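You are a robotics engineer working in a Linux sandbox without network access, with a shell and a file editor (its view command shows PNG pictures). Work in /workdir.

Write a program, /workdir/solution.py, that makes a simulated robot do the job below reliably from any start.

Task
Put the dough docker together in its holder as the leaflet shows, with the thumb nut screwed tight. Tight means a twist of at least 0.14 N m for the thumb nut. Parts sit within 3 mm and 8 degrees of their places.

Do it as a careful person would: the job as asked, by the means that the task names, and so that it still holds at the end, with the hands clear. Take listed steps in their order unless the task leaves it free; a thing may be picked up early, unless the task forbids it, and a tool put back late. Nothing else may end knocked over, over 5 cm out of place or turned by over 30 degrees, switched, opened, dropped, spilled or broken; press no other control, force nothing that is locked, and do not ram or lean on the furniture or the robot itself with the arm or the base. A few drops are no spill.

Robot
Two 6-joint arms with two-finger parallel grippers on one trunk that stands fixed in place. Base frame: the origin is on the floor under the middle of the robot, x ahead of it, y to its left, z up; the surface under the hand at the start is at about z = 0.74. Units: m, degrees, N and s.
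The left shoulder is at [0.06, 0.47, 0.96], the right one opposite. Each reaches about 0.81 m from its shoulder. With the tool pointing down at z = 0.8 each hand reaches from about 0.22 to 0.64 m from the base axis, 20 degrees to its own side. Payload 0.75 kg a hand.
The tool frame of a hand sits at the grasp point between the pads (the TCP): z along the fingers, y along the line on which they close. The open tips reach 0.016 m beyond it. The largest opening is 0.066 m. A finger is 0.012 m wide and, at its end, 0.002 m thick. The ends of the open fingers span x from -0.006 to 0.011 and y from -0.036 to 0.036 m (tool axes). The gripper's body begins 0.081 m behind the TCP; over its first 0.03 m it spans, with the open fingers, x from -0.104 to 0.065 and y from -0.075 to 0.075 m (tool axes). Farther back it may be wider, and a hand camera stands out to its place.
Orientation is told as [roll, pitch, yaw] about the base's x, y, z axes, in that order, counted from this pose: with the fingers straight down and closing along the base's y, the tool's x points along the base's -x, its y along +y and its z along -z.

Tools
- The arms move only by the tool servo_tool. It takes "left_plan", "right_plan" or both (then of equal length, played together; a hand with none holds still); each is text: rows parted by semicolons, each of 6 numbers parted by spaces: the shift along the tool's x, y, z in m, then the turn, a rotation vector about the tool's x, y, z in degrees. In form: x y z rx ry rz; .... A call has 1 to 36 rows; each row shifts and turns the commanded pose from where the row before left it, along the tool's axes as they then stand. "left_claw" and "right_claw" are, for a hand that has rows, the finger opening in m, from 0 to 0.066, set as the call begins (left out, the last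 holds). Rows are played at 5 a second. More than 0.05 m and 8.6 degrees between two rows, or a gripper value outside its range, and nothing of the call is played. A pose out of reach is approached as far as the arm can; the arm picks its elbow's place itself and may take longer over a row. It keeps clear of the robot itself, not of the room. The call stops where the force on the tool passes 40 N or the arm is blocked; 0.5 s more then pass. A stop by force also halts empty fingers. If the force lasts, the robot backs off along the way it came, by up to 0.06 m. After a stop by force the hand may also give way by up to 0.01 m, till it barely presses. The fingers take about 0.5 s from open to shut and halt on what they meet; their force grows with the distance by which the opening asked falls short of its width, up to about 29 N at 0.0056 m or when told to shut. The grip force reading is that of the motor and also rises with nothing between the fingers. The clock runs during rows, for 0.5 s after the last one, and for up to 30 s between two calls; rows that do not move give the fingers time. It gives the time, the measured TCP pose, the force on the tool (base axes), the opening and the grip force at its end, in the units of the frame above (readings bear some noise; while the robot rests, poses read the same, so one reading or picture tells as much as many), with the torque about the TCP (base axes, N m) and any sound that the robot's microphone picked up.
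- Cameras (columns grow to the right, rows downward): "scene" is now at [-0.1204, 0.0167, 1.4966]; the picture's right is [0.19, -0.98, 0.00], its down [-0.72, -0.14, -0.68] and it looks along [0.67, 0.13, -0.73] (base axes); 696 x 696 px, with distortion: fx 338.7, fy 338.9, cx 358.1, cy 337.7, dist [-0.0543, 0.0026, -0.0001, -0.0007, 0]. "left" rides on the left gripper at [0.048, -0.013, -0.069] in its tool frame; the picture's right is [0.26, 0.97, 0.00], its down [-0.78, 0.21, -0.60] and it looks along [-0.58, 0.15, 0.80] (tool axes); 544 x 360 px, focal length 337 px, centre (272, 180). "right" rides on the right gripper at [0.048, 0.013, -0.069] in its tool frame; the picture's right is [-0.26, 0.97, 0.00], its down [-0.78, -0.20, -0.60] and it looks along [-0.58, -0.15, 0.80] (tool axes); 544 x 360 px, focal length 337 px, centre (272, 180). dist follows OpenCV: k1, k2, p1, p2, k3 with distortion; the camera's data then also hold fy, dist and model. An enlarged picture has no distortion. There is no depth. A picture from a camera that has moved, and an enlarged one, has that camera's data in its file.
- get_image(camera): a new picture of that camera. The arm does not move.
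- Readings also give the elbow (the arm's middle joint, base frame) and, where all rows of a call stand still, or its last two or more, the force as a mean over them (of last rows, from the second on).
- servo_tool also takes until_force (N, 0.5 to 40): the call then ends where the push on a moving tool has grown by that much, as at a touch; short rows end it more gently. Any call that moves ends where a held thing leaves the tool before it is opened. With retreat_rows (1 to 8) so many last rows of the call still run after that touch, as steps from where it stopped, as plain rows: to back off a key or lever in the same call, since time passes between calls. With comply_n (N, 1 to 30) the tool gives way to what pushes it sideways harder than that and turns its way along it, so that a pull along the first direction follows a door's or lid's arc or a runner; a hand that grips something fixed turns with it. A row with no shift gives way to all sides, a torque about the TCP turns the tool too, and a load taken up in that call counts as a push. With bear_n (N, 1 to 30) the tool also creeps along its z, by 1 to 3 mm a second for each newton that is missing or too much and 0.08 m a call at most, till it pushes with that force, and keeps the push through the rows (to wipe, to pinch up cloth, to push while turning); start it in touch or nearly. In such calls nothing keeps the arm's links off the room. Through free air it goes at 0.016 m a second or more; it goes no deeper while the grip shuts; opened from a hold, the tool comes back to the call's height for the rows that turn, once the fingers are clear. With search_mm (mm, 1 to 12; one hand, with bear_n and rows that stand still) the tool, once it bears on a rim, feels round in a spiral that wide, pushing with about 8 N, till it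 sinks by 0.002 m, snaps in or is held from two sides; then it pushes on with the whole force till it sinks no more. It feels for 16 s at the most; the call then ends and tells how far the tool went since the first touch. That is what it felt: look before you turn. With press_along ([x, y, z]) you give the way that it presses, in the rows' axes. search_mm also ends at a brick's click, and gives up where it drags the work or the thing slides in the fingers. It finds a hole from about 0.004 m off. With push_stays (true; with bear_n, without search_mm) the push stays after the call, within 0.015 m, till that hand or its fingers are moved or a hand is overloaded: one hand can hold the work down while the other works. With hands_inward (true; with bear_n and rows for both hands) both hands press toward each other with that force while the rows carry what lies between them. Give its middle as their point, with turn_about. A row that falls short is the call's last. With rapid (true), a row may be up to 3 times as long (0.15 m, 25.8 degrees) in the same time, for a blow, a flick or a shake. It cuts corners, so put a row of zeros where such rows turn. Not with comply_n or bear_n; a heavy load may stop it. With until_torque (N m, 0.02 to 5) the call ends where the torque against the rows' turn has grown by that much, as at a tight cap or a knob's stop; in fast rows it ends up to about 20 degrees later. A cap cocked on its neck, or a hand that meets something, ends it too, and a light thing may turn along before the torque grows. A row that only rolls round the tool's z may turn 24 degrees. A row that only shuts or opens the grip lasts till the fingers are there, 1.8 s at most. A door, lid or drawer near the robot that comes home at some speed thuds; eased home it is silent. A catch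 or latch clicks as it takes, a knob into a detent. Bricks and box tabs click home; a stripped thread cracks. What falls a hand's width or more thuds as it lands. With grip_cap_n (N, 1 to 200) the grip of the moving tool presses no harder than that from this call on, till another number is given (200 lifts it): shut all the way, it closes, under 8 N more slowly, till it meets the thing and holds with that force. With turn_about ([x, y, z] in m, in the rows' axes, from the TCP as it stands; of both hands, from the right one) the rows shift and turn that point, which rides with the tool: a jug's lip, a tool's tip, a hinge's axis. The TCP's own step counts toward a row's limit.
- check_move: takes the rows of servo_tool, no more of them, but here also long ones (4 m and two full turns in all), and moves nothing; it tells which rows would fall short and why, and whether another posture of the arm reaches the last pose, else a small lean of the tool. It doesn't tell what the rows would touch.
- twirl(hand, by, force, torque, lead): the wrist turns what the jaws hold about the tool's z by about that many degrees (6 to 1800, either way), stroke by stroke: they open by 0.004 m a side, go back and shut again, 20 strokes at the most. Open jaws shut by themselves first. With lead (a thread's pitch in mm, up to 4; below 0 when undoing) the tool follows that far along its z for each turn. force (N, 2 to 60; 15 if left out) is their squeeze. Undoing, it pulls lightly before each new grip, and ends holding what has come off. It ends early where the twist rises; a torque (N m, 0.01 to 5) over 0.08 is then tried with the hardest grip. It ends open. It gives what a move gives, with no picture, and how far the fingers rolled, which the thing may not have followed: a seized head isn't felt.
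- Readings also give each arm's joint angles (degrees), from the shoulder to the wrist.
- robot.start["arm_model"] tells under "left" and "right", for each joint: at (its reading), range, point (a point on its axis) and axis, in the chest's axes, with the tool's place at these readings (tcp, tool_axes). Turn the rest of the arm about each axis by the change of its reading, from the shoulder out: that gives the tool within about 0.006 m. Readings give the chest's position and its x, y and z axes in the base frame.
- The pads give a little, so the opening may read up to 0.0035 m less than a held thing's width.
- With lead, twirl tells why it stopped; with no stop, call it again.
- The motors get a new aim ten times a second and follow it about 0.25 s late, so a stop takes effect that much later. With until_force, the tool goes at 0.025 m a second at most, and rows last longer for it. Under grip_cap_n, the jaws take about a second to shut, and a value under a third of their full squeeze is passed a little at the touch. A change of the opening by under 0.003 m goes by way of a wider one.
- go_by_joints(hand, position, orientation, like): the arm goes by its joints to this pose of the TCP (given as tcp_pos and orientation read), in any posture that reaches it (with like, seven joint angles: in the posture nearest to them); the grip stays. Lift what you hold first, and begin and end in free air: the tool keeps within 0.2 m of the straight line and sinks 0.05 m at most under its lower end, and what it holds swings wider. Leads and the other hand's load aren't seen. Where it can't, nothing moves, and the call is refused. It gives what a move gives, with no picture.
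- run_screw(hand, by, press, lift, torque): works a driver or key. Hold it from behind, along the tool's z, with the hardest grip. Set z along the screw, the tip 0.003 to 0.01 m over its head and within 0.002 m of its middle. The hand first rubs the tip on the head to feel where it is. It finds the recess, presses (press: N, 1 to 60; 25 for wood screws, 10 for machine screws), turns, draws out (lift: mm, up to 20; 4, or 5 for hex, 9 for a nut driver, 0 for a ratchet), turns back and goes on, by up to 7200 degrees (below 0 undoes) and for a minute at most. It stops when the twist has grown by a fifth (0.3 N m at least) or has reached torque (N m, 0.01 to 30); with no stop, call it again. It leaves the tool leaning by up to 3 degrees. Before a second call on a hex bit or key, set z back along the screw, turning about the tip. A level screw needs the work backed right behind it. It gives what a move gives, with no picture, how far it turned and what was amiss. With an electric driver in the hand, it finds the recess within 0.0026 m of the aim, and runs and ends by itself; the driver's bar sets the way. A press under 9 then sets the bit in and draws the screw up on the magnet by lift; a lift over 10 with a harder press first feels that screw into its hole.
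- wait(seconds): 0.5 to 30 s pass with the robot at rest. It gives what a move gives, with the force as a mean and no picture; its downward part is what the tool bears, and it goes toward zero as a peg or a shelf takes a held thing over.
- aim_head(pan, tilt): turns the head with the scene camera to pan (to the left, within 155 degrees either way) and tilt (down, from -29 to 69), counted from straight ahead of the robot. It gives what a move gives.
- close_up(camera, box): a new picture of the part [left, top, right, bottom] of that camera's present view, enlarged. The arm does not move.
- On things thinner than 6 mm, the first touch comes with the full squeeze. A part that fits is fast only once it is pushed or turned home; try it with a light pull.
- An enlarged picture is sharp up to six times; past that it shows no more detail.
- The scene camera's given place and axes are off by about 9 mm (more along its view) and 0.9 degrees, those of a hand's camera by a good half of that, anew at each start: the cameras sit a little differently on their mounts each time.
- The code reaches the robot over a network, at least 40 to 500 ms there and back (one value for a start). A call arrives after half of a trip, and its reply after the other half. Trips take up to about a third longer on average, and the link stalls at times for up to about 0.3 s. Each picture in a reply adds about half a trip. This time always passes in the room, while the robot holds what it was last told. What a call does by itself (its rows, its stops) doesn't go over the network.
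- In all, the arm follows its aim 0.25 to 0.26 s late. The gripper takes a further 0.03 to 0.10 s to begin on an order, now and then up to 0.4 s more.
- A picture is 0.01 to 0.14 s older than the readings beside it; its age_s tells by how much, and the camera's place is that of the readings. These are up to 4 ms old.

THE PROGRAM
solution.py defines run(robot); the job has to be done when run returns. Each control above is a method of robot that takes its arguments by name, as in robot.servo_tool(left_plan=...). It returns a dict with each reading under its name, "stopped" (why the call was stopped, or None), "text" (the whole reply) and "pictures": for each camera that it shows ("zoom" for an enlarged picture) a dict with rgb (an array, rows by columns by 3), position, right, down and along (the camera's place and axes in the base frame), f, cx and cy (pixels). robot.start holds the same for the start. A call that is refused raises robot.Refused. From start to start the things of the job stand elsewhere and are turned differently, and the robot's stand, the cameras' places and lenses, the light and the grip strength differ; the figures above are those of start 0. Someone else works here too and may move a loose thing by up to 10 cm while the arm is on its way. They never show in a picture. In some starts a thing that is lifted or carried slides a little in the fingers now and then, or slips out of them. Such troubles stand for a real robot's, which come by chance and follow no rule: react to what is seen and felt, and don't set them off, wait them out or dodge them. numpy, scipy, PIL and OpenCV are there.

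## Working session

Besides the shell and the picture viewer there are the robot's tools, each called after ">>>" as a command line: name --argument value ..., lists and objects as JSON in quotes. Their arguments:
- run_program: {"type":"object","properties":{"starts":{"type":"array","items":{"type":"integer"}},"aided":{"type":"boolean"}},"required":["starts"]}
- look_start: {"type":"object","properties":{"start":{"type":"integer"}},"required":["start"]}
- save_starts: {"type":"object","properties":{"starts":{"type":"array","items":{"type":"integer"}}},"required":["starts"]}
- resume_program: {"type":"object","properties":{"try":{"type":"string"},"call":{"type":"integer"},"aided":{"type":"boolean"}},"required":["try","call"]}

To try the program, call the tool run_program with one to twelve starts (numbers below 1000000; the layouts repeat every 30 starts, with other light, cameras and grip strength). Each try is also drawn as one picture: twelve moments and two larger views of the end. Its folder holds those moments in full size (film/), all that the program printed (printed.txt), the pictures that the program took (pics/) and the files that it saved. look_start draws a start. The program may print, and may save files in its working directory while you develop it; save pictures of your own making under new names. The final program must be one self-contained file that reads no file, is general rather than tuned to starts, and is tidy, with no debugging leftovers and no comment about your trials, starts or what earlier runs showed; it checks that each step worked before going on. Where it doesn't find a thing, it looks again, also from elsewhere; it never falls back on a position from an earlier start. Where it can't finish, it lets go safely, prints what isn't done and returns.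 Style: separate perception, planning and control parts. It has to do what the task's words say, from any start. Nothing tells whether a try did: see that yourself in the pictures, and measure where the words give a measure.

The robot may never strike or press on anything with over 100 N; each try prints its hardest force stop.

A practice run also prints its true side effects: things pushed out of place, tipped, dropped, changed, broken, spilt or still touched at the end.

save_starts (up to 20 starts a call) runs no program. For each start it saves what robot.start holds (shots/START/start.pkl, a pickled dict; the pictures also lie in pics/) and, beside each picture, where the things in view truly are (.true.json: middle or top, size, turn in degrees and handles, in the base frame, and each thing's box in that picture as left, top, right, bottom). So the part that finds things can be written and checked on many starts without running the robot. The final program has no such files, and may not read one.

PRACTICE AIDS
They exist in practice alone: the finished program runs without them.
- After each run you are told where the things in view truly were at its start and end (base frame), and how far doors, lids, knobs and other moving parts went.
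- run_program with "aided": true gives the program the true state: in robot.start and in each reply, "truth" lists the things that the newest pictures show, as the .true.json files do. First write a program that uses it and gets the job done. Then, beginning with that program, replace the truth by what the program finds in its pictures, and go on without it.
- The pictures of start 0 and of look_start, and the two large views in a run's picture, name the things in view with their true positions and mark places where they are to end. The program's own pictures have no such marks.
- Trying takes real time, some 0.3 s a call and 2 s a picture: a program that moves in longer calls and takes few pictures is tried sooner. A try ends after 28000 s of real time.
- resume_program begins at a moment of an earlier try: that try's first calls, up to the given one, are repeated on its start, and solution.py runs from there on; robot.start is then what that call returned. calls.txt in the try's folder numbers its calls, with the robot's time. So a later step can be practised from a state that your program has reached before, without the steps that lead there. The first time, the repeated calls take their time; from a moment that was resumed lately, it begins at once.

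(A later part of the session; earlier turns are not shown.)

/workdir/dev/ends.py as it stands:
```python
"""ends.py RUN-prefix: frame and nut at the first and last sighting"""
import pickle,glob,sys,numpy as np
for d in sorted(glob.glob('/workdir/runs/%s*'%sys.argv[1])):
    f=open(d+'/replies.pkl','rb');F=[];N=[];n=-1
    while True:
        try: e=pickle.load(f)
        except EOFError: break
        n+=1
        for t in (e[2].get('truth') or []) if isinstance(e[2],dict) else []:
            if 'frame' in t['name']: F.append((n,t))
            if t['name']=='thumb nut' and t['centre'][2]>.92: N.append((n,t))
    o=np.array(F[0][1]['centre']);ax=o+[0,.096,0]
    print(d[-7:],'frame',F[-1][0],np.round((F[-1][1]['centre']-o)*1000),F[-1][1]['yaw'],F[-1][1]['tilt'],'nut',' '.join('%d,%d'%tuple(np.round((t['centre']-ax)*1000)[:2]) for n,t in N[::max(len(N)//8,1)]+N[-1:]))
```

>>> run_program --starts '[60,61,63,65,66,68,69,72,73,67,76,78]' --aided true

```text
start 60: the program ran to its end; ended at 1091 s after 651 calls; force stops 0; side effects: none; picture: runs/025_start60/film.png
truly, at the start (base frame, m): end bush middle [0.599, -0.159, 0.745], turned 2.0 degrees; pin wheel middle [0.222, 0.222, 0.746], turned -2.0 degrees; wheel spacer middle [0.269, 0.471, 0.745], turned 8.0 degrees; pin wheel middle [0.369, 0.412, 0.746], turned 83.0 degrees; wheel spacer middle [0.327, 0.273, 0.745], turned -48.0 degrees; pin wheel middle [0.453, 0.237, 0.746], turned 40.0 degrees; wheel spacer middle [0.38, -0.11, 0.745], turned 77.0 degrees; pin wheel middle [0.508, 0.425, 0.746], turned -175.0 degrees; wheel spacer middle [0.267, 0.095, 0.745], turned -99.0 degrees; pin wheel middle [0.542, 0.229, 0.746], turned 96.0 degrees; wheel spacer middle [0.513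, 0.055, 0.745], turned 0.0 degrees; pin wheel middle [0.233, 0.31, 0.746], turned -74.0 degrees; end bush middle [0.255, -0.132, 0.745], turned -15.0 degrees; thumb nut middle [0.319, -0.024, 0.75], turned -105.0 degrees; docker frame middle [0.4, 0.074, 0.842], turned -90.0 degrees; flower batter mould middle [0.375, -0.29, 0.759], turned -110.0 degrees
truly, at the end (base frame, m): pin wheel middle [0.4, 0.17, 0.904], turned -119.0 degrees; pin wheel middle [0.4, 0.17, 0.795], turned -121.0 degrees; wheel spacer middle [0.4, 0.17, 0.806], turned -73.0 degrees; pin wheel middle [0.4, 0.17, 0.817], turned 153.0 degrees; pin wheel middle [0.4, 0.169, 0.838], turned 120.0 degrees; wheel spacer middle [0.4, 0.17, 0.893], turned -137.0 degrees; pin wheel middle [0.4, 0.17, 0.86], turned -148.0 degrees; wheel spacer middle [0.4, 0.17, 0.849], turned -74.0 degrees; pin wheel middle [0.4, 0.17, 0.882], turned -61.0 degrees; end bush middle [0.4, 0.169, 0.915], turned -177.0 degrees; thumb nut middle [0.4, 0.17, 0.934], turned 28.0 degrees; rosette board middle [0.4, -0.58, 0.754], turned -90.0 degrees; tomato dip middle [0.34, 0.555, 0.755], turned -90.0 degrees; herb dip middle [0.43, 0.555, 0.755], turned -90.0 degrees; pizza box right side middle [0.356, 0.643, 0.741], turned to 0.0 degrees (shut 90.0, open 0.0); pizza box right front ear middle [0.258, 0.644, 0.741], turned to 0.0 degrees (shut 90.0, open 0.0)
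truly, parts that move: pizza box right front ear turns from 90 (shut) to 0 (open) degrees: 0 at the start, 0 to 0 on the way, 0 at the end; pizza box right side turns from 90 (shut) to 0 (open) degrees: 0 at the start, 0 to 0 on the way, 0 at the end
Setback with 0 parts on: the right arm fell short: stopped in row 13 (right hand): the held thing left the tool; the commanded pose is now the measured one.
Done: the docker is put together and its thumb nut is tight.

start 61: the program ran to its end; ended at 1337 s after 691 calls; force stops 0; side effects: none; picture: runs/025_start61/film.png
truly, at the start (base frame, m): end bush middle [0.551, -0.244, 0.745], turned -143.0 degrees; pin wheel middle [0.35, 0.14, 0.746], turned -67.0 degrees; pin wheel middle [0.284, 0.034, 0.746], turned -35.0 degrees; wheel spacer middle [0.408, -0.152, 0.745], turned -53.0 degrees; pin wheel middle [0.481, -0.017, 0.746], turned -66.0 degrees; wheel spacer middle [0.333, -0.044, 0.745], turned -121.0 degrees; pin wheel middle [0.3, 0.369, 0.746], turned 79.0 degrees; wheel spacer middle [0.352, -0.179, 0.745], turned 52.0 degrees; pin wheel middle [0.529, 0.167, 0.746], turned 31.0 degrees; wheel spacer middle [0.266, -0.253, 0.745], turned -139.0 degrees; pin wheel middle [0.409, 0.293, 0.746], turned 24.0 degrees; end bush middle [0.552, -0.091, 0.745], turned 134.0 degrees; thumb nut middle [0.336, -0.124, 0.75], turned -132.0 degrees; docker frame middle [0.4, -0.026, 0.842], turned -90.0 degrees; flower batter mould middle [0.375, -0.39, 0.759], turned -110.0 degrees
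truly, at the end (base frame, m): pin wheel middle [0.401, 0.07, 0.86], turned -26.0 degrees; wheel spacer middle [0.402, 0.07, 0.893], turned -110.0 degrees; pin wheel middle [0.402, 0.07, 0.882], turned 154.0 degrees; pin wheel middle [0.402, 0.07, 0.904], turned 34.0 degrees; wheel spacer middle [0.401, 0.07, 0.871], turned 12.0 degrees; pin wheel middle [0.401, 0.07, 0.795], turned -90.0 degrees; wheel spacer middle [0.401, 0.071, 0.827], turned -179.0 degrees; pin wheel middle [0.401, 0.071, 0.838], turned 61.0 degrees; wheel spacer middle [0.401, 0.07, 0.849], turned 94.0 degrees; pin wheel middle [0.401, 0.07, 0.817], turned 116.0 degrees; end bush middle [0.402, 0.07, 0.915], turned 153.0 degrees; thumb nut middle [0.401, 0.07, 0.934], turned -52.0 degrees; pizza box middle [0.356, 0.66, 0.741], turned -90.0 degrees; rosette board middle [0.4, -0.68, 0.754], turned -90.0 degrees; pizza box right side middle [0.356, 0.543, 0.741], turned to 0.0 degrees (shut 90.0, open 0.0); pizza box front wall middle [0.259, 0.66, 0.741], turned to -0.0 degrees (shut 90.0, open 0.0)
truly, parts that move: pizza box right side turns from 90 (shut) to 0 (open) degrees: 0 at the start, 0 to 0 on the way, 0 at the end; pizza box back wall turns from 90 (shut) to 0 (open) degrees: -0 at the start, -0 to -0 on the way, -0 at the end; pizza box front wall turns from 90 (shut) to 0 (open) degrees: -0 at the start, -0 to -0 on the way, -0 at the end
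Setback with 0 parts on: the end bush can't be made out from close by.
Setback with 12 parts on: a end bush is not where it was.
Done: the docker is put together and its thumb nut is tight.

start 63: the program ran to its end; ended at 1398 s after 826 calls; force stops 0; side effects: none; picture: runs/025_start63/film.png
truly, at the start (base frame, m): end bush middle [0.6, -0.263, 0.745], turned 105.0 degrees; pin wheel middle [0.498, 0.107, 0.746], turned -84.0 degrees; wheel spacer middle [0.257, 0.223, 0.745], turned 140.0 degrees; pin wheel middle [0.433, 0.269, 0.746], turned -144.0 degrees; wheel spacer middle [0.384, 0.003, 0.745], turned -177.0 degrees; pin wheel middle [0.292, 0.011, 0.746], turned -166.0 degrees; wheel spacer middle [0.546, -0.187, 0.745], turned 114.0 degrees; pin wheel middle [0.398, 0.174, 0.746], turned -104.0 degrees; wheel spacer middle [0.252, -0.195, 0.745], turned 84.0 degrees; pin wheel middle [0.531, -0.037, 0.746], turned 149.0 degrees; wheel spacer middle [0.548, -0.245, 0.745], turned -114.0 degrees; pin wheel middle [0.532, 0.278, 0.746], turned 97.0 degrees; end bush middle [0.393, -0.168, 0.745], turned 95.0 degrees; thumb nut middle [0.4, -0.105, 0.75], turned 91.0 degrees; docker frame middle [0.45, -0.076, 0.842], turned -90.0 degrees; flower batter mould middle [0.425, -0.44, 0.759], turned -110.0 degrees
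truly, at the end (base frame, m): pin wheel middle [0.451, 0.021, 0.882], turned -91.0 degrees; pin wheel middle [0.451, 0.021, 0.86], turned -30.0 degrees; pin wheel middle [0.451, 0.021, 0.795], turned 148.0 degrees; pin wheel middle [0.451, 0.021, 0.838], turned 9.0 degrees; pin wheel middle [0.451, 0.021, 0.904], turned 147.0 degrees; pin wheel middle [0.451, 0.021, 0.817], turned -2.0 degrees; end bush middle [0.451, 0.021, 0.915], turned 127.0 degrees; thumb nut middle [0.451, 0.02, 0.934], turned -175.0 degrees; heart batter mould middle [0.337, -0.53, 0.759], turned -82.0 degrees; pizza box front wall middle [0.31, 0.61, 0.741], turned to -0.0 degrees (shut 90.0, open 0.0); pizza box middle [0.406, 0.61, 0.741], turned -90.0 degrees; pizza box wall top middle [0.286, 0.61, 0.741], turned to -0.0 degrees (shut 90.0, open 0.0); pizza box inner wall middle [0.263, 0.61, 0.741], turned to 0.0 degrees (shut 90.0, open 0.0); pizza box right front ear middle [0.308, 0.494, 0.741], turned to 0.0 degrees (shut 90.0, open 0.0); pizza box right side middle [0.406, 0.493, 0.741], turned to 0.0 degrees (shut 90.0, open 0.0); pizza box left front ear middle [0.308, 0.726, 0.741], turned to 0.0 degrees (shut 90.0, open 0.0)
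truly, parts that move: pizza box front wall turns from 90 (shut) to 0 (open) degrees: -0 at the start, -0 to -0 on the way, -0 at the end; pizza box right back ear turns from 90 (shut) to 0 (open) degrees: 0 at the start, 0 to 0 on the way, 0 at the end; pizza box wall top turns from 90 (shut) to 0 (open) degrees: -0 at the start, -0 to -0 on the way, -0 at the end; pizza box right front ear turns from 90 (shut) to 0 (open) degrees: 0 at the start, 0 to 0 on the way, 0 at the end; pizza box inner wall turns from 90 (shut) to 0 (open) degrees: 0 at the start, 0 to 0 on the way, 0 at the end; pizza box right side turns from 90 (shut) to 0 (open) degrees: 0 at the start, 0 to 0 on the way, 0 at the end; pizza box left front ear turns from 90 (shut) to 0 (open) degrees: 0 at the start, 0 to 0 on the way, 0 at the end
Setback with 3 parts on: the pin wheel can't be made out from close by.
Setback with 3 parts on: a pin wheel is not where it was.
Setback with 3 parts on: the left arm fell short: stopped in row 3 (left hand): the held thing left the tool; the commanded pose is now the measured one.
Done: the docker is put together and its thumb nut is tight.

start 65: the program ran to its end; ended at 1346 s after 775 calls; force stops 0; side effects: none; picture: runs/025_start65/film.png
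truly, at the start (base frame, m): end bush middle [0.474, -0.055, 0.745], turned -118.0 degrees; pin wheel middle [0.211, -0.176, 0.746], turned -91.0 degrees; wheel spacer middle [0.374, 0.032, 0.745], turned -99.0 degrees; pin wheel middle [0.227, 0.107, 0.746], turned -20.0 degrees; wheel spacer middle [0.296, -0.049, 0.745], turned 51.0 degrees; pin wheel middle [0.394, 0.139, 0.746], turned 115.0 degrees; wheel spacer middle [0.482, -0.256, 0.745], turned 146.0 degrees; pin wheel middle [0.393, 0.265, 0.746], turned -162.0 degrees; wheel spacer middle [0.345, -0.292, 0.745], turned -102.0 degrees; pin wheel middle [0.49, -0.162, 0.746], turned -86.0 degrees; wheel spacer middle [0.277, -0.265, 0.745], turned -112.0 degrees; pin wheel middle [0.513, 0.019, 0.746], turned -149.0 degrees; end bush middle [0.274, 0.01, 0.745], turned -85.0 degrees; thumb nut middle [0.294, -0.142, 0.75], turned -105.0 degrees; docker frame middle [0.4, -0.126, 0.842], turned -90.0 degrees; flower batter mould middle [0.375, -0.49, 0.759], turned -110.0 degrees
truly, at the end (base frame, m): end bush middle [0.401, -0.029, 0.915], turned 136.0 degrees; pin wheel middle [0.4, -0.03, 0.838], turned 121.0 degrees; pin wheel middle [0.401, -0.03, 0.882], turned 59.0 degrees; pin wheel middle [0.4, -0.03, 0.817], turned -149.0 degrees; pin wheel middle [0.4, -0.03, 0.795], turned 61.0 degrees; pin wheel middle [0.4, -0.03, 0.86], turned 148.0 degrees; pin wheel middle [0.401, -0.03, 0.904], turned -151.0 degrees; thumb nut middle [0.402, -0.03, 0.934], turned 87.0 degrees; heart batter mould middle [0.287, -0.58, 0.759], turned -82.0 degrees; pizza box middle [0.356, 0.56, 0.741], turned -90.0 degrees; pizza box left side middle [0.356, 0.677, 0.741], turned to 0.0 degrees (shut 90.0,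 open 0.0); clover batter mould middle [0.46, -0.58, 0.759], turned -76.0 degrees; flower batter mould middle [0.375, -0.49, 0.759], turned -110.0 degrees; pizza box front wall middle [0.26, 0.56, 0.741], turned to -0.0 degrees (shut 90.0, open 0.0); pizza box back wall middle [0.453, 0.56, 0.741], turned to -0.0 degrees (shut 90.0, open 0.0); pizza box left back ear middle [0.452, 0.676, 0.741], turned to 0.0 degrees (shut 90.0, open 0.0)
truly, parts that move: pizza box left side turns from 90 (shut) to 0 (open) degrees: 0 at the start, 0 to 0 on the way, 0 at the end; pizza box right front ear turns from 90 (shut) to 0 (open) degrees: 0 at the start, 0 to 0 on the way, 0 at the end; pizza box front wall turns from 90 (shut) to 0 (open) degrees: -0 at the start, -0 to -0 on the way, -0 at the end; pizza box back wall turns from 90 (shut) to 0 (open) degrees: -0 at the start, -0 to -0 on the way, -0 at the end; pizza box left back ear turns from 90 (shut) to 0 (open) degrees: 0 at the start, 0 to 0 on the way, 0 at the end
Setback with 0 parts on: the left arm fell short: stopped in row 15 (left hand): the held thing left the tool; the commanded pose is now the measured one.
Setback with 9 parts on: a pin wheel is not where it was.
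Setback with 9 parts on: the left arm fell short: stopped in row 3 (left hand): the held thing left the tool; the commanded pose is now the measured one.
Done: the docker is put together and its thumb nut is tight.

start 66: the program ran to its end; ended at 1319 s after 719 calls; force stops 0; side effects: none; picture: runs/025_start66/film.png
truly, at the start (base frame, m): end bush middle [0.39, -0.153, 0.745], turned 17.0 degrees; pin wheel middle [0.263, 0.117, 0.746], turned -9.0 degrees; wheel spacer middle [0.532, 0.026, 0.745], turned 31.0 degrees; pin wheel middle [0.324, 0.338, 0.746], turned 166.0 degrees; pin wheel middle [0.264, 0.229, 0.746], turned -153.0 degrees; wheel spacer middle [0.248, -0.229, 0.745], turned 4.0 degrees; pin wheel middle [0.487, 0.116, 0.746], turned 36.0 degrees; wheel spacer middle [0.259, -0.073, 0.745], turned 31.0 degrees; pin wheel middle [0.541, 0.246, 0.746], turned 120.0 degrees; wheel spacer middle [0.552, -0.033, 0.745], turned 27.0 degrees; pin wheel middle [0.38, 0.22, 0.746], turned -145.0 degrees; end bush middle [0.449, -0.002, 0.745], turned 48.0 degrees; thumb nut middle [0.343, 0.129, 0.75], turned 23.0 degrees; docker frame middle [0.4, 0.024, 0.842], turned -90.0 degrees; flower batter mould middle [0.375, -0.34, 0.759], turned -110.0 degrees; dough docker leaflet middle [0.712, 0.135, 0.873], turned -90.0 degrees
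truly, at the end (base frame, m): end bush middle [0.4, 0.119, 0.915], turned -95.0 degrees; pin wheel middle [0.4, 0.119, 0.904], turned 64.0 degrees; pin wheel middle [0.4, 0.119, 0.817], turned -85.0 degrees; wheel spacer middle [0.4, 0.12, 0.893], turned -122.0 degrees; pin wheel middle [0.4, 0.12, 0.838], turned -50.0 degrees; wheel spacer middle [0.4, 0.119, 0.871], turned -171.0 degrees; pin wheel middle [0.4, 0.119, 0.882], turned 94.0 degrees; pin wheel middle [0.399, 0.12, 0.795], turned 152.0 degrees; pin wheel middle [0.399, 0.12, 0.86], turned -116.0 degrees; end bush middle [0.4, 0.12, 0.783], turned 158.0 degrees; thumb nut middle [0.4, 0.12, 0.934], turned -118.0 degrees; rosette board middle [0.4, -0.63, 0.754], turned -90.0 degrees; pizza box right side middle [0.356, 0.593, 0.741], turned to 0.0 degrees (shut 90.0, open 0.0); tomato dip middle [0.34, 0.505, 0.755], turned -90.0 degrees; herb dip middle [0.43, 0.505, 0.755], turned -90.0 degrees; pizza box right back ear middle [0.452, 0.594, 0.741], turned to 0.0 degrees (shut 90.0, open 0.0)
truly, parts that move: pizza box right side turns from 90 (shut) to 0 (open) degrees: 0 at the start, 0 to 0 on the way, 0 at the end; pizza box right front ear turns from 90 (shut) to 0 (open) degrees: 0 at the start, 0 to 0 on the way, 0 at the end; pizza box right back ear turns from 90 (shut) to 0 (open) degrees: 0 at the start, 0 to 0 on the way, 0 at the end
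Setback with 12 parts on: the end bush does not go on the axle.
Done: the docker is put together and its thumb nut is tight.

start 68: the program ran to its end; ended at 1119 s after 639 calls; force stops 0; side effects: none; picture: runs/025_start68/film.png
truly, at the start (base frame, m): end bush middle [0.278, -0.26, 0.745], turned -67.0 degrees; pin wheel middle [0.491, -0.105, 0.746], turned -169.0 degrees; wheel spacer middle [0.335, -0.215, 0.745], turned -30.0 degrees; pin wheel middle [0.326, 0.236, 0.746], turned -151.0 degrees; wheel spacer middle [0.468, -0.194, 0.745], turned -6.0 degrees; pin wheel middle [0.283, -0.102, 0.746], turned 4.0 degrees; wheel spacer middle [0.615, -0.285, 0.745], turned 124.0 degrees; pin wheel middle [0.368, 0.055, 0.746], turned -118.0 degrees; wheel spacer middle [0.467, -0.032, 0.745], turned -62.0 degrees; pin wheel middle [0.476, 0.074, 0.746], turned -151.0 degrees; wheel spacer middle [0.525, -0.288, 0.745], turned 131.0 degrees; pin wheel middle [0.42, 0.232, 0.746], turned 32.0 degrees; end bush middle [0.441, -0.273, 0.745], turned -129.0 degrees; thumb nut middle [0.471, -0.378, 0.75], turned -39.0 degrees; docker frame middle [0.4, -0.126, 0.842], turned -90.0 degrees; flower batter mould middle [0.375, -0.49, 0.759], turned -110.0 degrees
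truly, at the end (base frame, m): end bush middle [0.399, -0.03, 0.783], turned -121.0 degrees; pin wheel middle [0.4, -0.03, 0.817], turned 155.0 degrees; wheel spacer middle [0.399, -0.03, 0.893], turned -24.0 degrees; pin wheel middle [0.399, -0.03, 0.838], turned 60.0 degrees; wheel spacer middle [0.399, -0.03, 0.871], turned -84.0 degrees; pin wheel middle [0.4, -0.03, 0.795], turned -179.0 degrees; pin wheel middle [0.399, -0.03, 0.904], turned -90.0 degrees; wheel spacer middle [0.4, -0.03, 0.849], turned -13.0 degrees; pin wheel middle [0.399, -0.03, 0.86], turned -119.0 degrees; pin wheel middle [0.4, -0.03, 0.882], turned -90.0 degrees; end bush middle [0.399, -0.03, 0.915], turned -178.0 degrees; thumb nut middle [0.399, -0.03, 0.934], turned -176.0 degrees; heart batter mould middle [0.287, -0.58, 0.759], turned -82.0 degrees; clover batter mould middle [0.46, -0.58, 0.759], turned -76.0 degrees; pizza box middle [0.356, 0.56, 0.741], turned -90.0 degrees; flower batter mould middle [0.375, -0.49, 0.759], turned -110.0 degrees
truly, parts that move: pizza box left side turns from 90 (shut) to 0 (open) degrees: 0 at the start, 0 to 0 on the way, 0 at the end
Done: the docker is put together and its thumb nut is tight.

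start 69: the program ran to its end; ended at 1048 s after 632 calls; force stops 0; side effects: none; picture: runs/025_start69/film.png
truly, at the start (base frame, m): end bush middle [0.377, 0.079, 0.745], turned 3.0 degrees; pin wheel middle [0.355, 0.157, 0.746], turned 93.0 degrees; wheel spacer middle [0.283, 0.069, 0.745], turned -94.0 degrees; pin wheel middle [0.656, 0.367, 0.746], turned -29.0 degrees; wheel spacer middle [0.55, 0.14, 0.745], turned 3.0 degrees; pin wheel middle [0.458, 0.306, 0.746], turned -4.0 degrees; wheel spacer middle [0.29, 0.239, 0.745], turned 0.0 degrees; pin wheel middle [0.567, -0.024, 0.746], turned -135.0 degrees; wheel spacer middle [0.402, -0.061, 0.745], turned -31.0 degrees; pin wheel middle [0.304, 0.33, 0.746], turned 31.0 degrees; wheel spacer middle [0.393, -0.245, 0.745], turned 42.0 degrees; pin wheel middle [0.47, 0.212, 0.746], turned -29.0 degrees; end bush middle [0.347, -0.19, 0.745], turned -6.0 degrees; thumb nut middle [0.344, -0.099, 0.75], turned -100.0 degrees; docker frame middle [0.45, -0.026, 0.842], turned -90.0 degrees; tomato dip middle [0.39, 0.455, 0.755], turned -90.0 degrees
truly, at the end (base frame, m): end bush middle [0.45, 0.07, 0.783], turned -87.0 degrees; pin wheel middle [0.451, 0.07, 0.838], turned 124.0 degrees; pin wheel middle [0.451, 0.07, 0.882], turned -148.0 degrees; wheel spacer middle [0.451, 0.071, 0.849], turned 16.0 degrees; pin wheel middle [0.451, 0.07, 0.817], turned 92.0 degrees; pin wheel middle [0.451, 0.07, 0.904], turned -150.0 degrees; wheel spacer middle [0.451, 0.07, 0.893], turned -46.0 degrees; pin wheel middle [0.451, 0.07, 0.86], turned 123.0 degrees; wheel spacer middle [0.451, 0.07, 0.871], turned 123.0 degrees; pin wheel middle [0.45, 0.07, 0.795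], turned 61.0 degrees; end bush middle [0.452, 0.07, 0.915], turned 96.0 degrees; thumb nut middle [0.451, 0.07, 0.934], turned -24.0 degrees; pizza box front wall middle [0.31, 0.66, 0.741], turned to -0.0 degrees (shut 90.0, open 0.0); pizza box middle [0.406, 0.66, 0.741], turned -90.0 degrees; pizza box right front ear middle [0.308, 0.544, 0.741], turned to 0.0 degrees (shut 90.0, open 0.0); pizza box right side middle [0.406, 0.543, 0.741], turned to 0.0 degrees (shut 90.0, open 0.0)
truly, parts that move: pizza box front wall turns from 90 (shut) to 0 (open) degrees: -0 at the start, -0 to -0 on the way, -0 at the end; pizza box right lid wing turns from 90 (shut) to 0 (open) degrees: 0 at the start, 0 to 0 on the way, 0 at the end; pizza box right front ear turns from 90 (shut) to 0 (open) degrees: 0 at the start, 0 to 0 on the way, 0 at the end; pizza box right side turns from 90 (shut) to 0 (open) degrees: 0 at the start, 0 to 0 on the way, 0 at the end
Done: the docker is put together and its thumb nut is tight.

start 72: the program ran to its end; ended at 1348 s after 745 calls; force stops 0; side effects: none; picture: runs/025_start72/film.png
truly, at the start (base frame, m): end bush middle [0.573, -0.126, 0.745], turned -110.0 degrees; pin wheel middle [0.311, -0.218, 0.746], turned -174.0 degrees; wheel spacer middle [0.315, 0.025, 0.745], turned 131.0 degrees; pin wheel middle [0.291, 0.315, 0.746], turned 110.0 degrees; wheel spacer middle [0.387, 0.186, 0.745], turned -81.0 degrees; pin wheel middle [0.558, 0.018, 0.746], turned -21.0 degrees; wheel spacer middle [0.436, 0.268, 0.745], turned -8.0 degrees; pin wheel middle [0.433, 0.105, 0.746], turned 155.0 degrees; pin wheel middle [0.575, 0.14, 0.746], turned 77.0 degrees; wheel spacer middle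 [0.36, -0.056, 0.745], turned -71.0 degrees; pin wheel middle [0.658, 0.233, 0.746], turned 143.0 degrees; end bush middle [0.449, -0.222, 0.745], turned -78.0 degrees; thumb nut middle [0.266, -0.314, 0.75], turned -13.0 degrees; docker frame middle [0.45, -0.076, 0.842], turned -90.0 degrees; tomato dip middle [0.39, 0.405, 0.755], turned -90.0 degrees
truly, at the end (base frame, m): pin wheel middle [0.45, 0.02, 0.795], turned -4.0 degrees; pin wheel middle [0.45, 0.02, 0.86], turned -85.0 degrees; pin wheel middle [0.45, 0.02, 0.904], turned 36.0 degrees; pin wheel middle [0.45, 0.02, 0.817], turned -175.0 degrees; pin wheel middle [0.45, 0.02, 0.838], turned 67.0 degrees; pin wheel middle [0.45, 0.02, 0.882], turned 66.0 degrees; end bush middle [0.45, 0.02, 0.915], turned 156.0 degrees; thumb nut middle [0.45, 0.02, 0.934], turned 125.0 degrees; heart batter mould middle [0.337, -0.53, 0.759], turned -82.0 degrees; pizza box front wall middle [0.31, 0.61, 0.741], turned to -0.0 degrees (shut 90.0, open 0.0); pizza box middle [0.406, 0.61, 0.741], turned -90.0 degrees; pizza box wall top middle [0.286, 0.61, 0.741], turned to -0.0 degrees (shut 90.0, open 0.0); pizza box inner wall middle [0.263, 0.61, 0.741], turned to 0.0 degrees (shut 90.0, open 0.0); rosette board middle [0.45, -0.73, 0.754], turned -90.0 degrees; pizza box right side middle [0.406, 0.493, 0.741], turned to 0.0 degrees (shut 90.0, open 0.0); pizza box right front ear middle [0.308, 0.494, 0.741], turned to 0.0 degrees (shut 90.0, open 0.0)
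truly, parts that move: pizza box front wall turns from 90 (shut) to 0 (open) degrees: -0 at the start, -0 to -0 on the way, -0 at the end; pizza box right front ear turns from 90 (shut) to 0 (open) degrees: 0 at the start, 0 to 0 on the way, 0 at the end; pizza box right lid wing turns from 90 (shut) to 0 (open) degrees: 0 at the start, 0 to 0 on the way, 0 at the end; pizza box wall top turns from 90 (shut) to 0 (open) degrees: -0 at the start, -0 to -0 on the way, -0 at the end; pizza box inner wall turns from 90 (shut) to 0 (open) degrees: 0 at the start, 0 to 0 on the way, 0 at the end; pizza box right side turns from 90 (shut) to 0 (open) degrees: 0 at the start, 0 to 0 on the way, 0 at the end
Setback with 0 parts on: the pin wheel can't be made out from close by.
Setback with 0 parts on: a pin wheel is not where it was.
Setback with 1 parts on: the right arm fell short: stopped in row 3 (right hand): the held thing left the tool; the commanded pose is now the measured one.
Done: the docker is put together and its thumb nut is tight.

start 73: the program ran to its end; ended at 1496 s after 843 calls; force stops 0; side effects: none; picture: runs/025_start73/film.png
truly, at the start (base frame, m): end bush middle [0.401, -0.19, 0.745], turned 100.0 degrees; pin wheel middle [0.279, -0.068, 0.746], turned 33.0 degrees; wheel spacer middle [0.284, 0.019, 0.745], turned 118.0 degrees; pin wheel middle [0.281, 0.198, 0.746], turned 33.0 degrees; wheel spacer middle [0.508, -0.089, 0.745], turned -68.0 degrees; pin wheel middle [0.496, 0.325, 0.746], turned 1.0 degrees; wheel spacer middle [0.3, -0.226, 0.745], turned -177.0 degrees; pin wheel middle [0.42, 0.147, 0.746], turned 95.0 degrees; wheel spacer middle [0.609, 0.108, 0.745], turned -152.0 degrees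; pin wheel middle [0.515, 0.039, 0.746], turned -100.0 degrees; wheel spacer middle [0.472, -0.29, 0.745], turned -41.0 degrees; pin wheel middle [0.538, 0.15, 0.746], turned -13.0 degrees; end bush middle [0.519, -0.173, 0.745], turned -19.0 degrees; thumb nut middle [0.583, -0.211, 0.75], turned -129.0 degrees; docker frame middle [0.45, -0.076, 0.842], turned -90.0 degrees; flower batter mould middle [0.425, -0.44, 0.759], turned -110.0 degrees
truly, at the end (base frame, m): end bush middle [0.451, 0.021, 0.915], turned 108.0 degrees; pin wheel middle [0.451, 0.021, 0.882], turned -56.0 degrees; wheel spacer middle [0.451, 0.021, 0.806], turned -121.0 degrees; pin wheel middle [0.45, 0.02, 0.795], turned 128.0 degrees; wheel spacer middle [0.451, 0.02, 0.893], turned -166.0 degrees; pin wheel middle [0.451, 0.021, 0.86], turned -89.0 degrees; pin wheel middle [0.45, 0.02, 0.817], turned -171.0 degrees; wheel spacer middle [0.45, 0.02, 0.827], turned -165.0 degrees; pin wheel middle [0.451, 0.02, 0.904], turned -24.0 degrees; pin wheel middle [0.451, 0.021, 0.838], turned 68.0 degrees; end bush middle [0.45, 0.02, 0.783], turned -126.0 degrees; thumb nut middle [0.452, 0.02, 0.934], turned -10.0 degrees; heart batter mould middle [0.337, -0.53, 0.759], turned -82.0 degrees; pizza box front wall middle [0.31, 0.61, 0.741], turned to -0.0 degrees (shut 90.0, open 0.0); pizza box middle [0.406, 0.61, 0.741], turned -90.0 degrees; pizza box wall top middle [0.286, 0.61, 0.741], turned to -0.0 degrees (shut 90.0, open 0.0)
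truly, parts that move: pizza box front wall turns from 90 (shut) to 0 (open) degrees: -0 at the start, -0 to -0 on the way, -0 at the end; pizza box wall top turns from 90 (shut) to 0 (open) degrees: -0 at the start, -0 to -0 on the way, -0 at the end
Setback with 1 parts on: the pin wheel does not go on the axle.
Setback with 4 parts on: the axle's tip can't be made out.
Setback with 10 parts on: the wheel spacer does not go on the axle.
Done: the docker is put together and its thumb nut is tight.

start 67: the program ran to its end; ended at 1201 s after 695 calls; force stops 0; side effects: none; picture: runs/025_start67/film.png
truly, at the start (base frame, m): end bush middle [0.367, -0.193, 0.745], turned 121.0 degrees; pin wheel middle [0.326, 0.091, 0.746], turned 96.0 degrees; wheel spacer middle [0.379, -0.07, 0.745], turned -89.0 degrees; pin wheel middle [0.358, 0.189, 0.746], turned -37.0 degrees; wheel spacer middle [0.307, -0.196, 0.745], turned 20.0 degrees; pin wheel middle [0.536, 0.171, 0.746], turned 0.0 degrees; wheel spacer middle [0.564, -0.057, 0.745], turned -173.0 degrees; pin wheel middle [0.274, -0.011, 0.746], turned -143.0 degrees; wheel spacer middle [0.514, -0.215, 0.745], turned 150.0 degrees; pin wheel middle [0.334, 0.282, 0.746], turned 3.0 degrees; wheel spacer middle [0.443, -0.221, 0.745], turned -127.0 degrees; pin wheel middle [0.523, -0.136, 0.746], turned -106.0 degrees; end bush middle [0.234, -0.257, 0.745], turned -91.0 degrees; thumb nut middle [0.353, -0.249, 0.75], turned 24.0 degrees; docker frame middle [0.45, -0.076, 0.842], turned -90.0 degrees; tomato dip middle [0.39, 0.405, 0.755], turned -90.0 degrees
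truly, at the end (base frame, m): end bush middle [0.45, 0.02, 0.915], turned -175.0 degrees; pin wheel middle [0.45, 0.019, 0.795], turned 60.0 degrees; wheel spacer middle [0.45, 0.02, 0.827], turned -38.0 degrees; pin wheel middle [0.45, 0.019, 0.86], turned 56.0 degrees; wheel spacer middle [0.451, 0.02, 0.806], turned 130.0 degrees; pin wheel middle [0.45, 0.019, 0.882], turned 25.0 degrees; wheel spacer middle [0.45, 0.02, 0.893], turned 166.0 degrees; pin wheel middle [0.45, 0.02, 0.817], turned 180.0 degrees; wheel spacer middle [0.45, 0.02, 0.849], turned 26.0 degrees; pin wheel middle [0.45, 0.02, 0.838], turned -131.0 degrees; pin wheel middle [0.45, 0.02, 0.904], turned -152.0 degrees; end bush middle [0.45, 0.02, 0.783], turned 89.0 degrees; thumb nut middle [0.45, 0.02, 0.934], turned 169.0 degrees; pizza box front wall middle [0.31, 0.61, 0.741], turned to -0.0 degrees (shut 90.0, open 0.0); heart batter mould middle [0.337, -0.53, 0.759], turned -82.0 degrees; pizza box middle [0.406, 0.61, 0.741], turned -90.0 degrees
truly, parts that move: pizza box front wall turns from 90 (shut) to 0 (open) degrees: -0 at the start, -0 to -0 on the way, -0 at the end
Done: the docker is put together and its thumb nut is tight.

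start 76: the program ran to its end; ended at 1392 s after 785 calls; force stops 0; side effects: none; picture: runs/025_start76/film.png
truly, at the start (base frame, m): end bush middle [0.344, -0.204, 0.745], turned -179.0 degrees; pin wheel middle [0.412, 0.272, 0.746], turned 148.0 degrees; wheel spacer middle [0.378, -0.102, 0.745], turned 131.0 degrees; pin wheel middle [0.455, 0.105, 0.746], turned 94.0 degrees; wheel spacer middle [0.562, -0.045, 0.745], turned -92.0 degrees; pin wheel middle [0.295, 0.042, 0.746], turned 151.0 degrees; wheel spacer middle [0.59, 0.083, 0.745], turned 95.0 degrees; pin wheel middle [0.281, 0.211, 0.746], turned -76.0 degrees; pin wheel middle [0.371, 0.138, 0.746], turned 104.0 degrees; wheel spacer middle [0.298, -0.086, 0.745], turned -22.0 degrees; pin wheel middle [0.512, 0.273, 0.746], turned 150.0 degrees; end bush middle [0.568, -0.101, 0.745], turned 40.0 degrees; thumb nut middle [0.288, -0.169, 0.75], turned 31.0 degrees; docker frame middle [0.45, -0.076, 0.842], turned -90.0 degrees; tomato dip middle [0.39, 0.405, 0.755], turned -90.0 degrees; herb dip middle [0.48, 0.405, 0.755], turned -90.0 degrees
truly, at the end (base frame, m): end bush middle [0.45, 0.021, 0.783], turned -100.0 degrees; pin wheel middle [0.45, 0.02, 0.838], turned -122.0 degrees; wheel spacer middle [0.451, 0.02, 0.849], turned 147.0 degrees; pin wheel middle [0.45, 0.02, 0.904], turned 123.0 degrees; wheel spacer middle [0.45, 0.02, 0.893], turned -147.0 degrees; pin wheel middle [0.45, 0.02, 0.795], turned 123.0 degrees; wheel spacer middle [0.45, 0.021, 0.827], turned 117.0 degrees; pin wheel middle [0.45, 0.021, 0.817], turned 29.0 degrees; wheel spacer middle [0.45, 0.02, 0.871], turned 57.0 degrees; pin wheel middle [0.45, 0.021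, 0.882], turned 153.0 degrees; wheel spacer middle [0.45, 0.021, 0.806], turned 102.0 degrees; pin wheel middle [0.45, 0.02, 0.86], turned 33.0 degrees; end bush middle [0.45, 0.02, 0.915], turned -35.0 degrees; thumb nut middle [0.451, 0.02, 0.934], turned -89.0 degrees; heart batter mould middle [0.337, -0.53, 0.759], turned -82.0 degrees; pizza box front wall middle [0.31, 0.61, 0.741], turned to -0.0 degrees (shut 90.0, open 0.0)
truly, parts that move: pizza box front wall turns from 90 (shut) to 0 (open) degrees: -0 at the start, -0 to -0 on the way, -0 at the end
Setback with 7 parts on: the left arm fell short: stopped in row 4 (left hand): the held thing left the tool; the commanded pose is now the measured one.
Setback with 8 parts on: the wheel spacer has slipped.
Setback with 8 parts on: the wheel spacer is not where it was left.
Done: the docker is put together and its thumb nut is tight.

start 78: the program ran to its end; ended at 1457 s after 749 calls; force stops 0; side effects: none; picture: runs/025_start78/film.png
truly, at the start (base frame, m): end bush middle [0.426, -0.172, 0.745], turned 135.0 degrees; pin wheel middle [0.342, 0.244, 0.746], turned 146.0 degrees; pin wheel middle [0.226, 0.359, 0.746], turned 10.0 degrees; wheel spacer middle [0.27, 0.172, 0.745], turned -87.0 degrees; pin wheel middle [0.444, 0.164, 0.746], turned 179.0 degrees; wheel spacer middle [0.351, -0.243, 0.745], turned 25.0 degrees; pin wheel middle [0.408, 0.339, 0.746], turned 75.0 degrees; wheel spacer middle [0.373, 0.154, 0.745], turned 174.0 degrees; pin wheel middle [0.517, 0.016, 0.746], turned -79.0 degrees; wheel spacer middle [0.216, -0.102, 0.745], turned 5.0 degrees; pin wheel middle [0.559, 0.367, 0.746], turned 95.0 degrees; end bush middle [0.35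, -0.123, 0.745], turned -66.0 degrees; thumb nut middle [0.335, 0.011, 0.75], turned -80.0 degrees; docker frame middle [0.4, -0.026, 0.842], turned -90.0 degrees; flower batter mould middle [0.375, -0.39, 0.759], turned -110.0 degrees; dough docker leaflet middle [0.702, 0.04, 0.873], turned -97.0 degrees
truly, at the end (base frame, m): end bush middle [0.4, 0.07, 0.915], turned 53.0 degrees; pin wheel middle [0.4, 0.07, 0.817], turned -122.0 degrees; pin wheel middle [0.4, 0.07, 0.882], turned 119.0 degrees; pin wheel middle [0.4, 0.07, 0.838], turned -94.0 degrees; wheel spacer middle [0.4, 0.07, 0.849], turned 158.0 degrees; pin wheel middle [0.4, 0.07, 0.795], turned 176.0 degrees; wheel spacer middle [0.4, 0.071, 0.827], turned -122.0 degrees; pin wheel middle [0.4, 0.071, 0.904], turned -119.0 degrees; wheel spacer middle [0.4, 0.07, 0.871], turned -69.0 degrees; pin wheel middle [0.4, 0.07, 0.86], turned -61.0 degrees; end bush middle [0.4, 0.07, 0.783], turned 2.0 degrees; thumb nut middle [0.4, 0.07, 0.934], turned -103.0 degrees; rosette board middle [0.4, -0.68, 0.754], turned -90.0 degrees; pizza box middle [0.356, 0.66, 0.741], turned -90.0 degrees; pizza box right side middle [0.356, 0.543, 0.741], turned to 0.0 degrees (shut 90.0, open 0.0); heart batter mould middle [0.287, -0.48, 0.759], turned -82.0 degrees
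truly, parts that move: pizza box right side turns from 90 (shut) to 0 (open) degrees: 0 at the start, 0 to 0 on the way, 0 at the end; pizza box front wall turns from 90 (shut) to 0 (open) degrees: -0 at the start, -0 to -0 on the way, -0 at the end; pizza box right back ear turns from 90 (shut) to 0 (open) degrees: 0 at the start, 0 to 0 on the way, 0 at the end; pizza box right lid wing turns from 90 (shut) to 0 (open) degrees: 0 at the start, 0 to 0 on the way, 0 at the end; pizza box right front ear turns from 90 (shut) to 0 (open) degrees: 0 at the start, 0 to 0 on the way, 0 at the end
Setback with 1 parts on: the left arm fell short: stopped in row 3 (left hand): the held thing left the tool; the commanded pose is now the measured one.
Setback with 1 parts on: the left arm fell short: stopped in row 2 (left hand): the held thing left the tool; the commanded pose is now the measured one.
Setback with 13 parts on: the thumb nut does not go on the axle.
Done: the docker is put together and its thumb nut is tight.
```

```bash
cd /workdir; cat dev/yaws.py; python3 dev/yaws.py 025 2>&1 | tail -90; python3 dev/ends.py 025; grep -H "lean" runs/025_*/trace.txt | cut -c1-120
```

```text
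import sys,pickle,glob,re,numpy as np
W=lambda a:(a+15)%30-15
for d in sorted(glob.glob('/workdir/runs/%s*'%sys.argv[1])):
    f=open(d+'/replies.pkl','rb');T=[]
    while True:
        try: e=pickle.load(f)
        except EOFError: break
        T.append([] if isinstance(e[2],str) else e[2].get('truth') or [])
    def wy(n,z0,z1):
        c=[t for t in T[n] if t['name']=='pin wheel' and z0<t['centre'][2]<z1]
        if not c: return None
        c=max(c,key=lambda t:t['centre'][2]); return int(W(c['yaw']))
    kind=None;out=[]
    for l in open(d+'/trace.txt'):
        n=int(l[1:5]); t=l[14:]
        if '=== part' in t: kind='pin wheel' in t; idx=int(t.split()[2])
        elif kind and 'on tip' in t: a=wy(n-1,0.92,1)
        elif kind and t.strip().startswith('down'):
            z=0.7949+0.02175*(idx//2)
            later=[wy(k,z-.005,z+.005) for k in range(n+1,len(T))];later=[y for y in later if y is not None]
            out.append('%s>%s>%s>%s'%(a,wy(n,z-.005,1),later[0] if later else None,later[-1] if later else None))
    print(d[-7:],'  '.join(out))
start60 -1>-1>-1>-1  -3>-1>3>3  -1>-1>-1>0  -2>-1>1>2  -1>-1>-1>-1  -1>-1>-1>1
start61 2>2>1>0  2>2>-3>-4  2>2>1>1  2>2>3>4  2>2>1>4  2>2>2>4
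start63 0>0>0>-2  0>1>0>-2  0>1>10>9  1>1>1>0  1>1>1>-1  1>1>0>-3
start65 -1>0>0>1  -1>0>0>1  -1>-2>-1>1  -1>-2>-3>-2  0>0>0>-1  0>-1>-2>-1
start66 0>0>0>2  0>1>3>5  0>0>7>10  0>0>1>4  0>1>1>4  -1>0>0>4
start67 0>2>1>0  0>1>0>0  -2>-3>-10>-11  -3>-3>-3>-4  -3>-3>-5>-5  1>1>1>-2
start68 -2>-2>1>1  -3>-2>4>5  -2>-1>-1>0  -2>-1>0>1  -2>-1>-1>0  -2>-1>-1>0
start69 2>2>1>1  2>2>2>2  2>2>4>4  2>2>3>3  2>2>2>2  -1>-1>-1>0
start72 2>2>-4>-4  3>4>4>5  2>4>7>7  3>4>4>5  3>4>4>6  4>4>4>6
start73 4>4>7>8  3>5>8>9  2>4>8>8  3>4>3>1  3>4>4>4  3>4>4>6
start76 3>4>3>3  2>2>-1>-1  2>2>-2>-2  2>2>2>3  2>2>1>3  2>2>2>3
start78 -1>-1>-3>-4  -1>-1>-1>-2  -1>-2>-4>-4  -1>-1>-1>-1  -1>-1>-2>-1  -1>-1>0>1
start60 frame 650 [0. 0. 0.] -90.0 0 nut 4,1 3,0 2,1 1,0 1,0 1,2 1,3 1,4 0,0
start61 frame 690 [0. 0. 0.] -90.0 0 nut -1,-2 -3,0 -3,0 -3,0 -4,0 -3,0 -3,0 -3,0 1,0
start63 frame 825 [0. 0. 0.] -90.0 0 nut -4,-2 -3,-1 -3,0 -3,0 -3,0 -4,-1 -4,-1 -4,-1 3,0 1,0
start65 frame 773 [0. 0. 0.] -90.0 0 nut 1,3 1,-1 1,0 1,-1 1,0 1,-1 2,-1 2,0 4,0 2,0
start66 frame 717 [0. 0. 0.] -90.0 0 nut 3,0 4,0 1,0 2,0 1,1 1,0 0,1 3,0 0,0 0,0
start67 frame 694 [0. 0. 0.] -90.0 0 nut -4,1 -4,-1 -4,-1 -2,0 -4,-1 -4,-1 -4,-1 -3,0 0,0
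start68 frame 637 [0. 0. 0.] -90.0 0 nut 9,-7 3,0 3,0 3,0 4,0 2,0 3,-1 3,0 -1,0 -1,0
start69 frame 631 [0. 0. 0.] -90.0 0 nut 6,0 3,0 4,0 3,1 4,0 3,0 3,0 4,0 1,0 1,0
start72 frame 743 [0. 0. 0.] -90.0 0 nut 4,-2 2,0 2,0 2,0 2,-1 1,0 2,0 2,0 0,0 0,0
start73 frame 842 [0. 0. 0.] -90.0 1 nut 4,0 4,0 4,0 4,0 4,0 4,0 3,1 4,0 2,0 2,0
start76 frame 784 [0. 0. 0.] -90.0 0 nut -4,-1 -4,0 -3,0 -3,0 -4,1 -4,0 -4,0 -4,0 1,0 1,0
start78 frame 747 [0. 0. 0.] -90.0 0 nut -2,0 3,1 1,0 -1,-1 3,0 3,0 3,0 1,2 0,1 0,0
runs/025_start60/trace.txt:[ 642 1076.2]    lean [ 3.8  0.1 -2.1]
runs/025_start60/trace.txt:[ 649 1084.3]    lean [ 0.5  0.1 -2.2]
runs/025_start61/trace.txt:[ 663 1293.7]    lean [-2.5  0.2 -1.1]
runs/025_start61/trace.txt:[ 670 1303.2]    lean [ 2.   0.3 -0.5]
runs/025_start61/trace.txt:[ 678 1313.6]    lean [ 1.9 -0.5 -0.3]
runs/025_start61/trace.txt:[ 683 1320.7]    lean [ 2.1 -0.4 -0.2]
runs/025_start63/trace.txt:[ 802 1364.4]    lean [-1.9 -0.1 -1.7]
runs/025_start63/trace.txt:[ 812 1376.3]    lean [ 1.4 -0.1 -1.9]
runs/025_start63/trace.txt:[ 818 1383.9]    lean [ 1.3  0.1 -2.1]
runs/025_start63/trace.txt:[ 824 1390.9]    lean [ 0.8  0.2 -2. ]
runs/025_start65/trace.txt:[ 766 1327.3]    lean [ 3.3 -0.9 -3.5]
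runs/025_start65/trace.txt:[ 772 1335.1]    lean [ 1.2 -0.4 -3.4]
runs/025_start66/trace.txt:[ 708 1297.7]    lean [ 2.3 -0.  -1.1]
runs/025_start66/trace.txt:[ 716 1308.1]    lean [-0.8 -0.1 -1.4]
runs/025_start67/trace.txt:[ 687 1185.4]    lean [-3.3 -0.3 -3.4]
runs/025_start67/trace.txt:[ 693 1193.0]    lean [ 0.7  0.1 -3.3]
runs/025_start68/trace.txt:[ 628 1098.7]    lean [ 4.  -0.1  0.1]
runs/025_start68/trace.txt:[ 636 1108.0]    lean [-1.   0.2  0.4]
runs/025_start69/trace.txt:[ 624 1032.1]    lean [ 2.6 -0.2 -0.9]
runs/025_start69/trace.txt:[ 630 1039.4]    lean [ 1.   0.4 -1.6]
runs/025_start72/trace.txt:[ 734 1327.0]    lean [ 3.3 -0.  -1.9]
runs/025_start72/trace.txt:[ 742 1337.1]    lean [-0.7  0.4 -2. ]
runs/025_start73/trace.txt:[ 833 1478.8]    lean [ 3.2 -0.8 -0.9]
runs/025_start73/trace.txt:[ 841 1488.2]    lean [ 0.9  0.1 -1.5]
runs/025_start76/trace.txt:[ 768 1366.9]    lean [-3.2 -0.5 -2.3]
runs/025_start76/trace.txt:[ 774 1374.0]    lean [ 1.4 -0.3 -2.1]
runs/025_start76/trace.txt:[ 783 1384.2]    lean [ 0.7  0.  -2.4]
runs/025_start78/trace.txt:[ 741 1438.0]    lean [ 3.6 -0.5 -1.1]
runs/025_start78/trace.txt:[ 746 1444.7]    lean [ 0.3  0.2 -1.2]
```

```bash
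cd /workdir; cat dev/tr.sh; for d in runs/025_*; do grep -H "TROUBLE\|heard" $d/trace.txt | sed 's#runs/025_##; s#/trace.txt##' | cut -c1-130; done
```

```text
#!/bin/bash
# tr.sh RUN [from to] : compact trace
f=$(ls -d /workdir/runs/$1* | head -1)/trace.txt
awk -v a=${2:-0} -v b=${3:-99999} '{n=substr($0,2,4)+0; if(n>=a&&n<=b)print}' $f | sed -E "s/array\(//g; s/np.float64\(([^)]*)\)/\1/g; s/\]\)/]/g; s/, +/ /g; s/ +/ /g; s/\[ /[/g; s/ \]/]/g; s/'//g" | cut -c1-${W:-170}
start60:[  39   77.8] heard: thud
start60:[  39   77.8] TROUBLE the right arm fell short: stopped in row 13 (right hand): the held thing left the tool; the commande
start61:[  98  211.7] TROUBLE the end bush can't be made out from close by
start61:[ 413  839.1] TROUBLE a end bush is not where it was
start63:[ 137  281.2] TROUBLE the pin wheel can't be made out from close by
start63:[ 146  303.1] TROUBLE a pin wheel is not where it was
start63:[ 170  351.5] TROUBLE the left arm fell short: stopped in row 3 (left hand): the held thing left the tool; the commanded p
start65:[  47  107.9] heard: thud
start65:[  47  107.9] TROUBLE the left arm fell short: stopped in row 15 (left hand): the held thing left the tool; the commanded 
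start65:[ 331  614.0] TROUBLE a pin wheel is not where it was
start65:[ 356  655.9] TROUBLE the left arm fell short: stopped in row 3 (left hand): the held thing left the tool; the commanded p
start66:[ 449  854.5] TROUBLE the end bush does not go on the axle
start72:[  64  136.3] TROUBLE the pin wheel can't be made out from close by
start72:[  67  140.3] TROUBLE a pin wheel is not where it was
start72:[ 128  286.6] TROUBLE the right arm fell short: stopped in row 3 (right hand): the held thing left the tool; the commanded
start73:[ 116  220.4] TROUBLE the pin wheel does not go on the axle
start73:[ 215  410.3] TROUBLE the axle's tip can't be made out
start73:[ 421  809.1] TROUBLE the wheel spacer does not go on the axle
start76:[ 228  458.0] TROUBLE the left arm fell short: stopped in row 4 (left hand): the held thing left the tool; the commanded p
start76:[ 308  596.4] TROUBLE the wheel spacer has slipped
start76:[ 318  617.9] TROUBLE the wheel spacer is not where it was left
start78:[ 125  319.1] TROUBLE the left arm fell short: stopped in row 3 (left hand): the held thing left the tool; the commanded p
start78:[ 147  358.6] TROUBLE the left arm fell short: stopped in row 2 (left hand): the held thing left the tool; the commanded p
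start78:[ 495 1010.8] TROUBLE the thumb nut does not go on the axle
```

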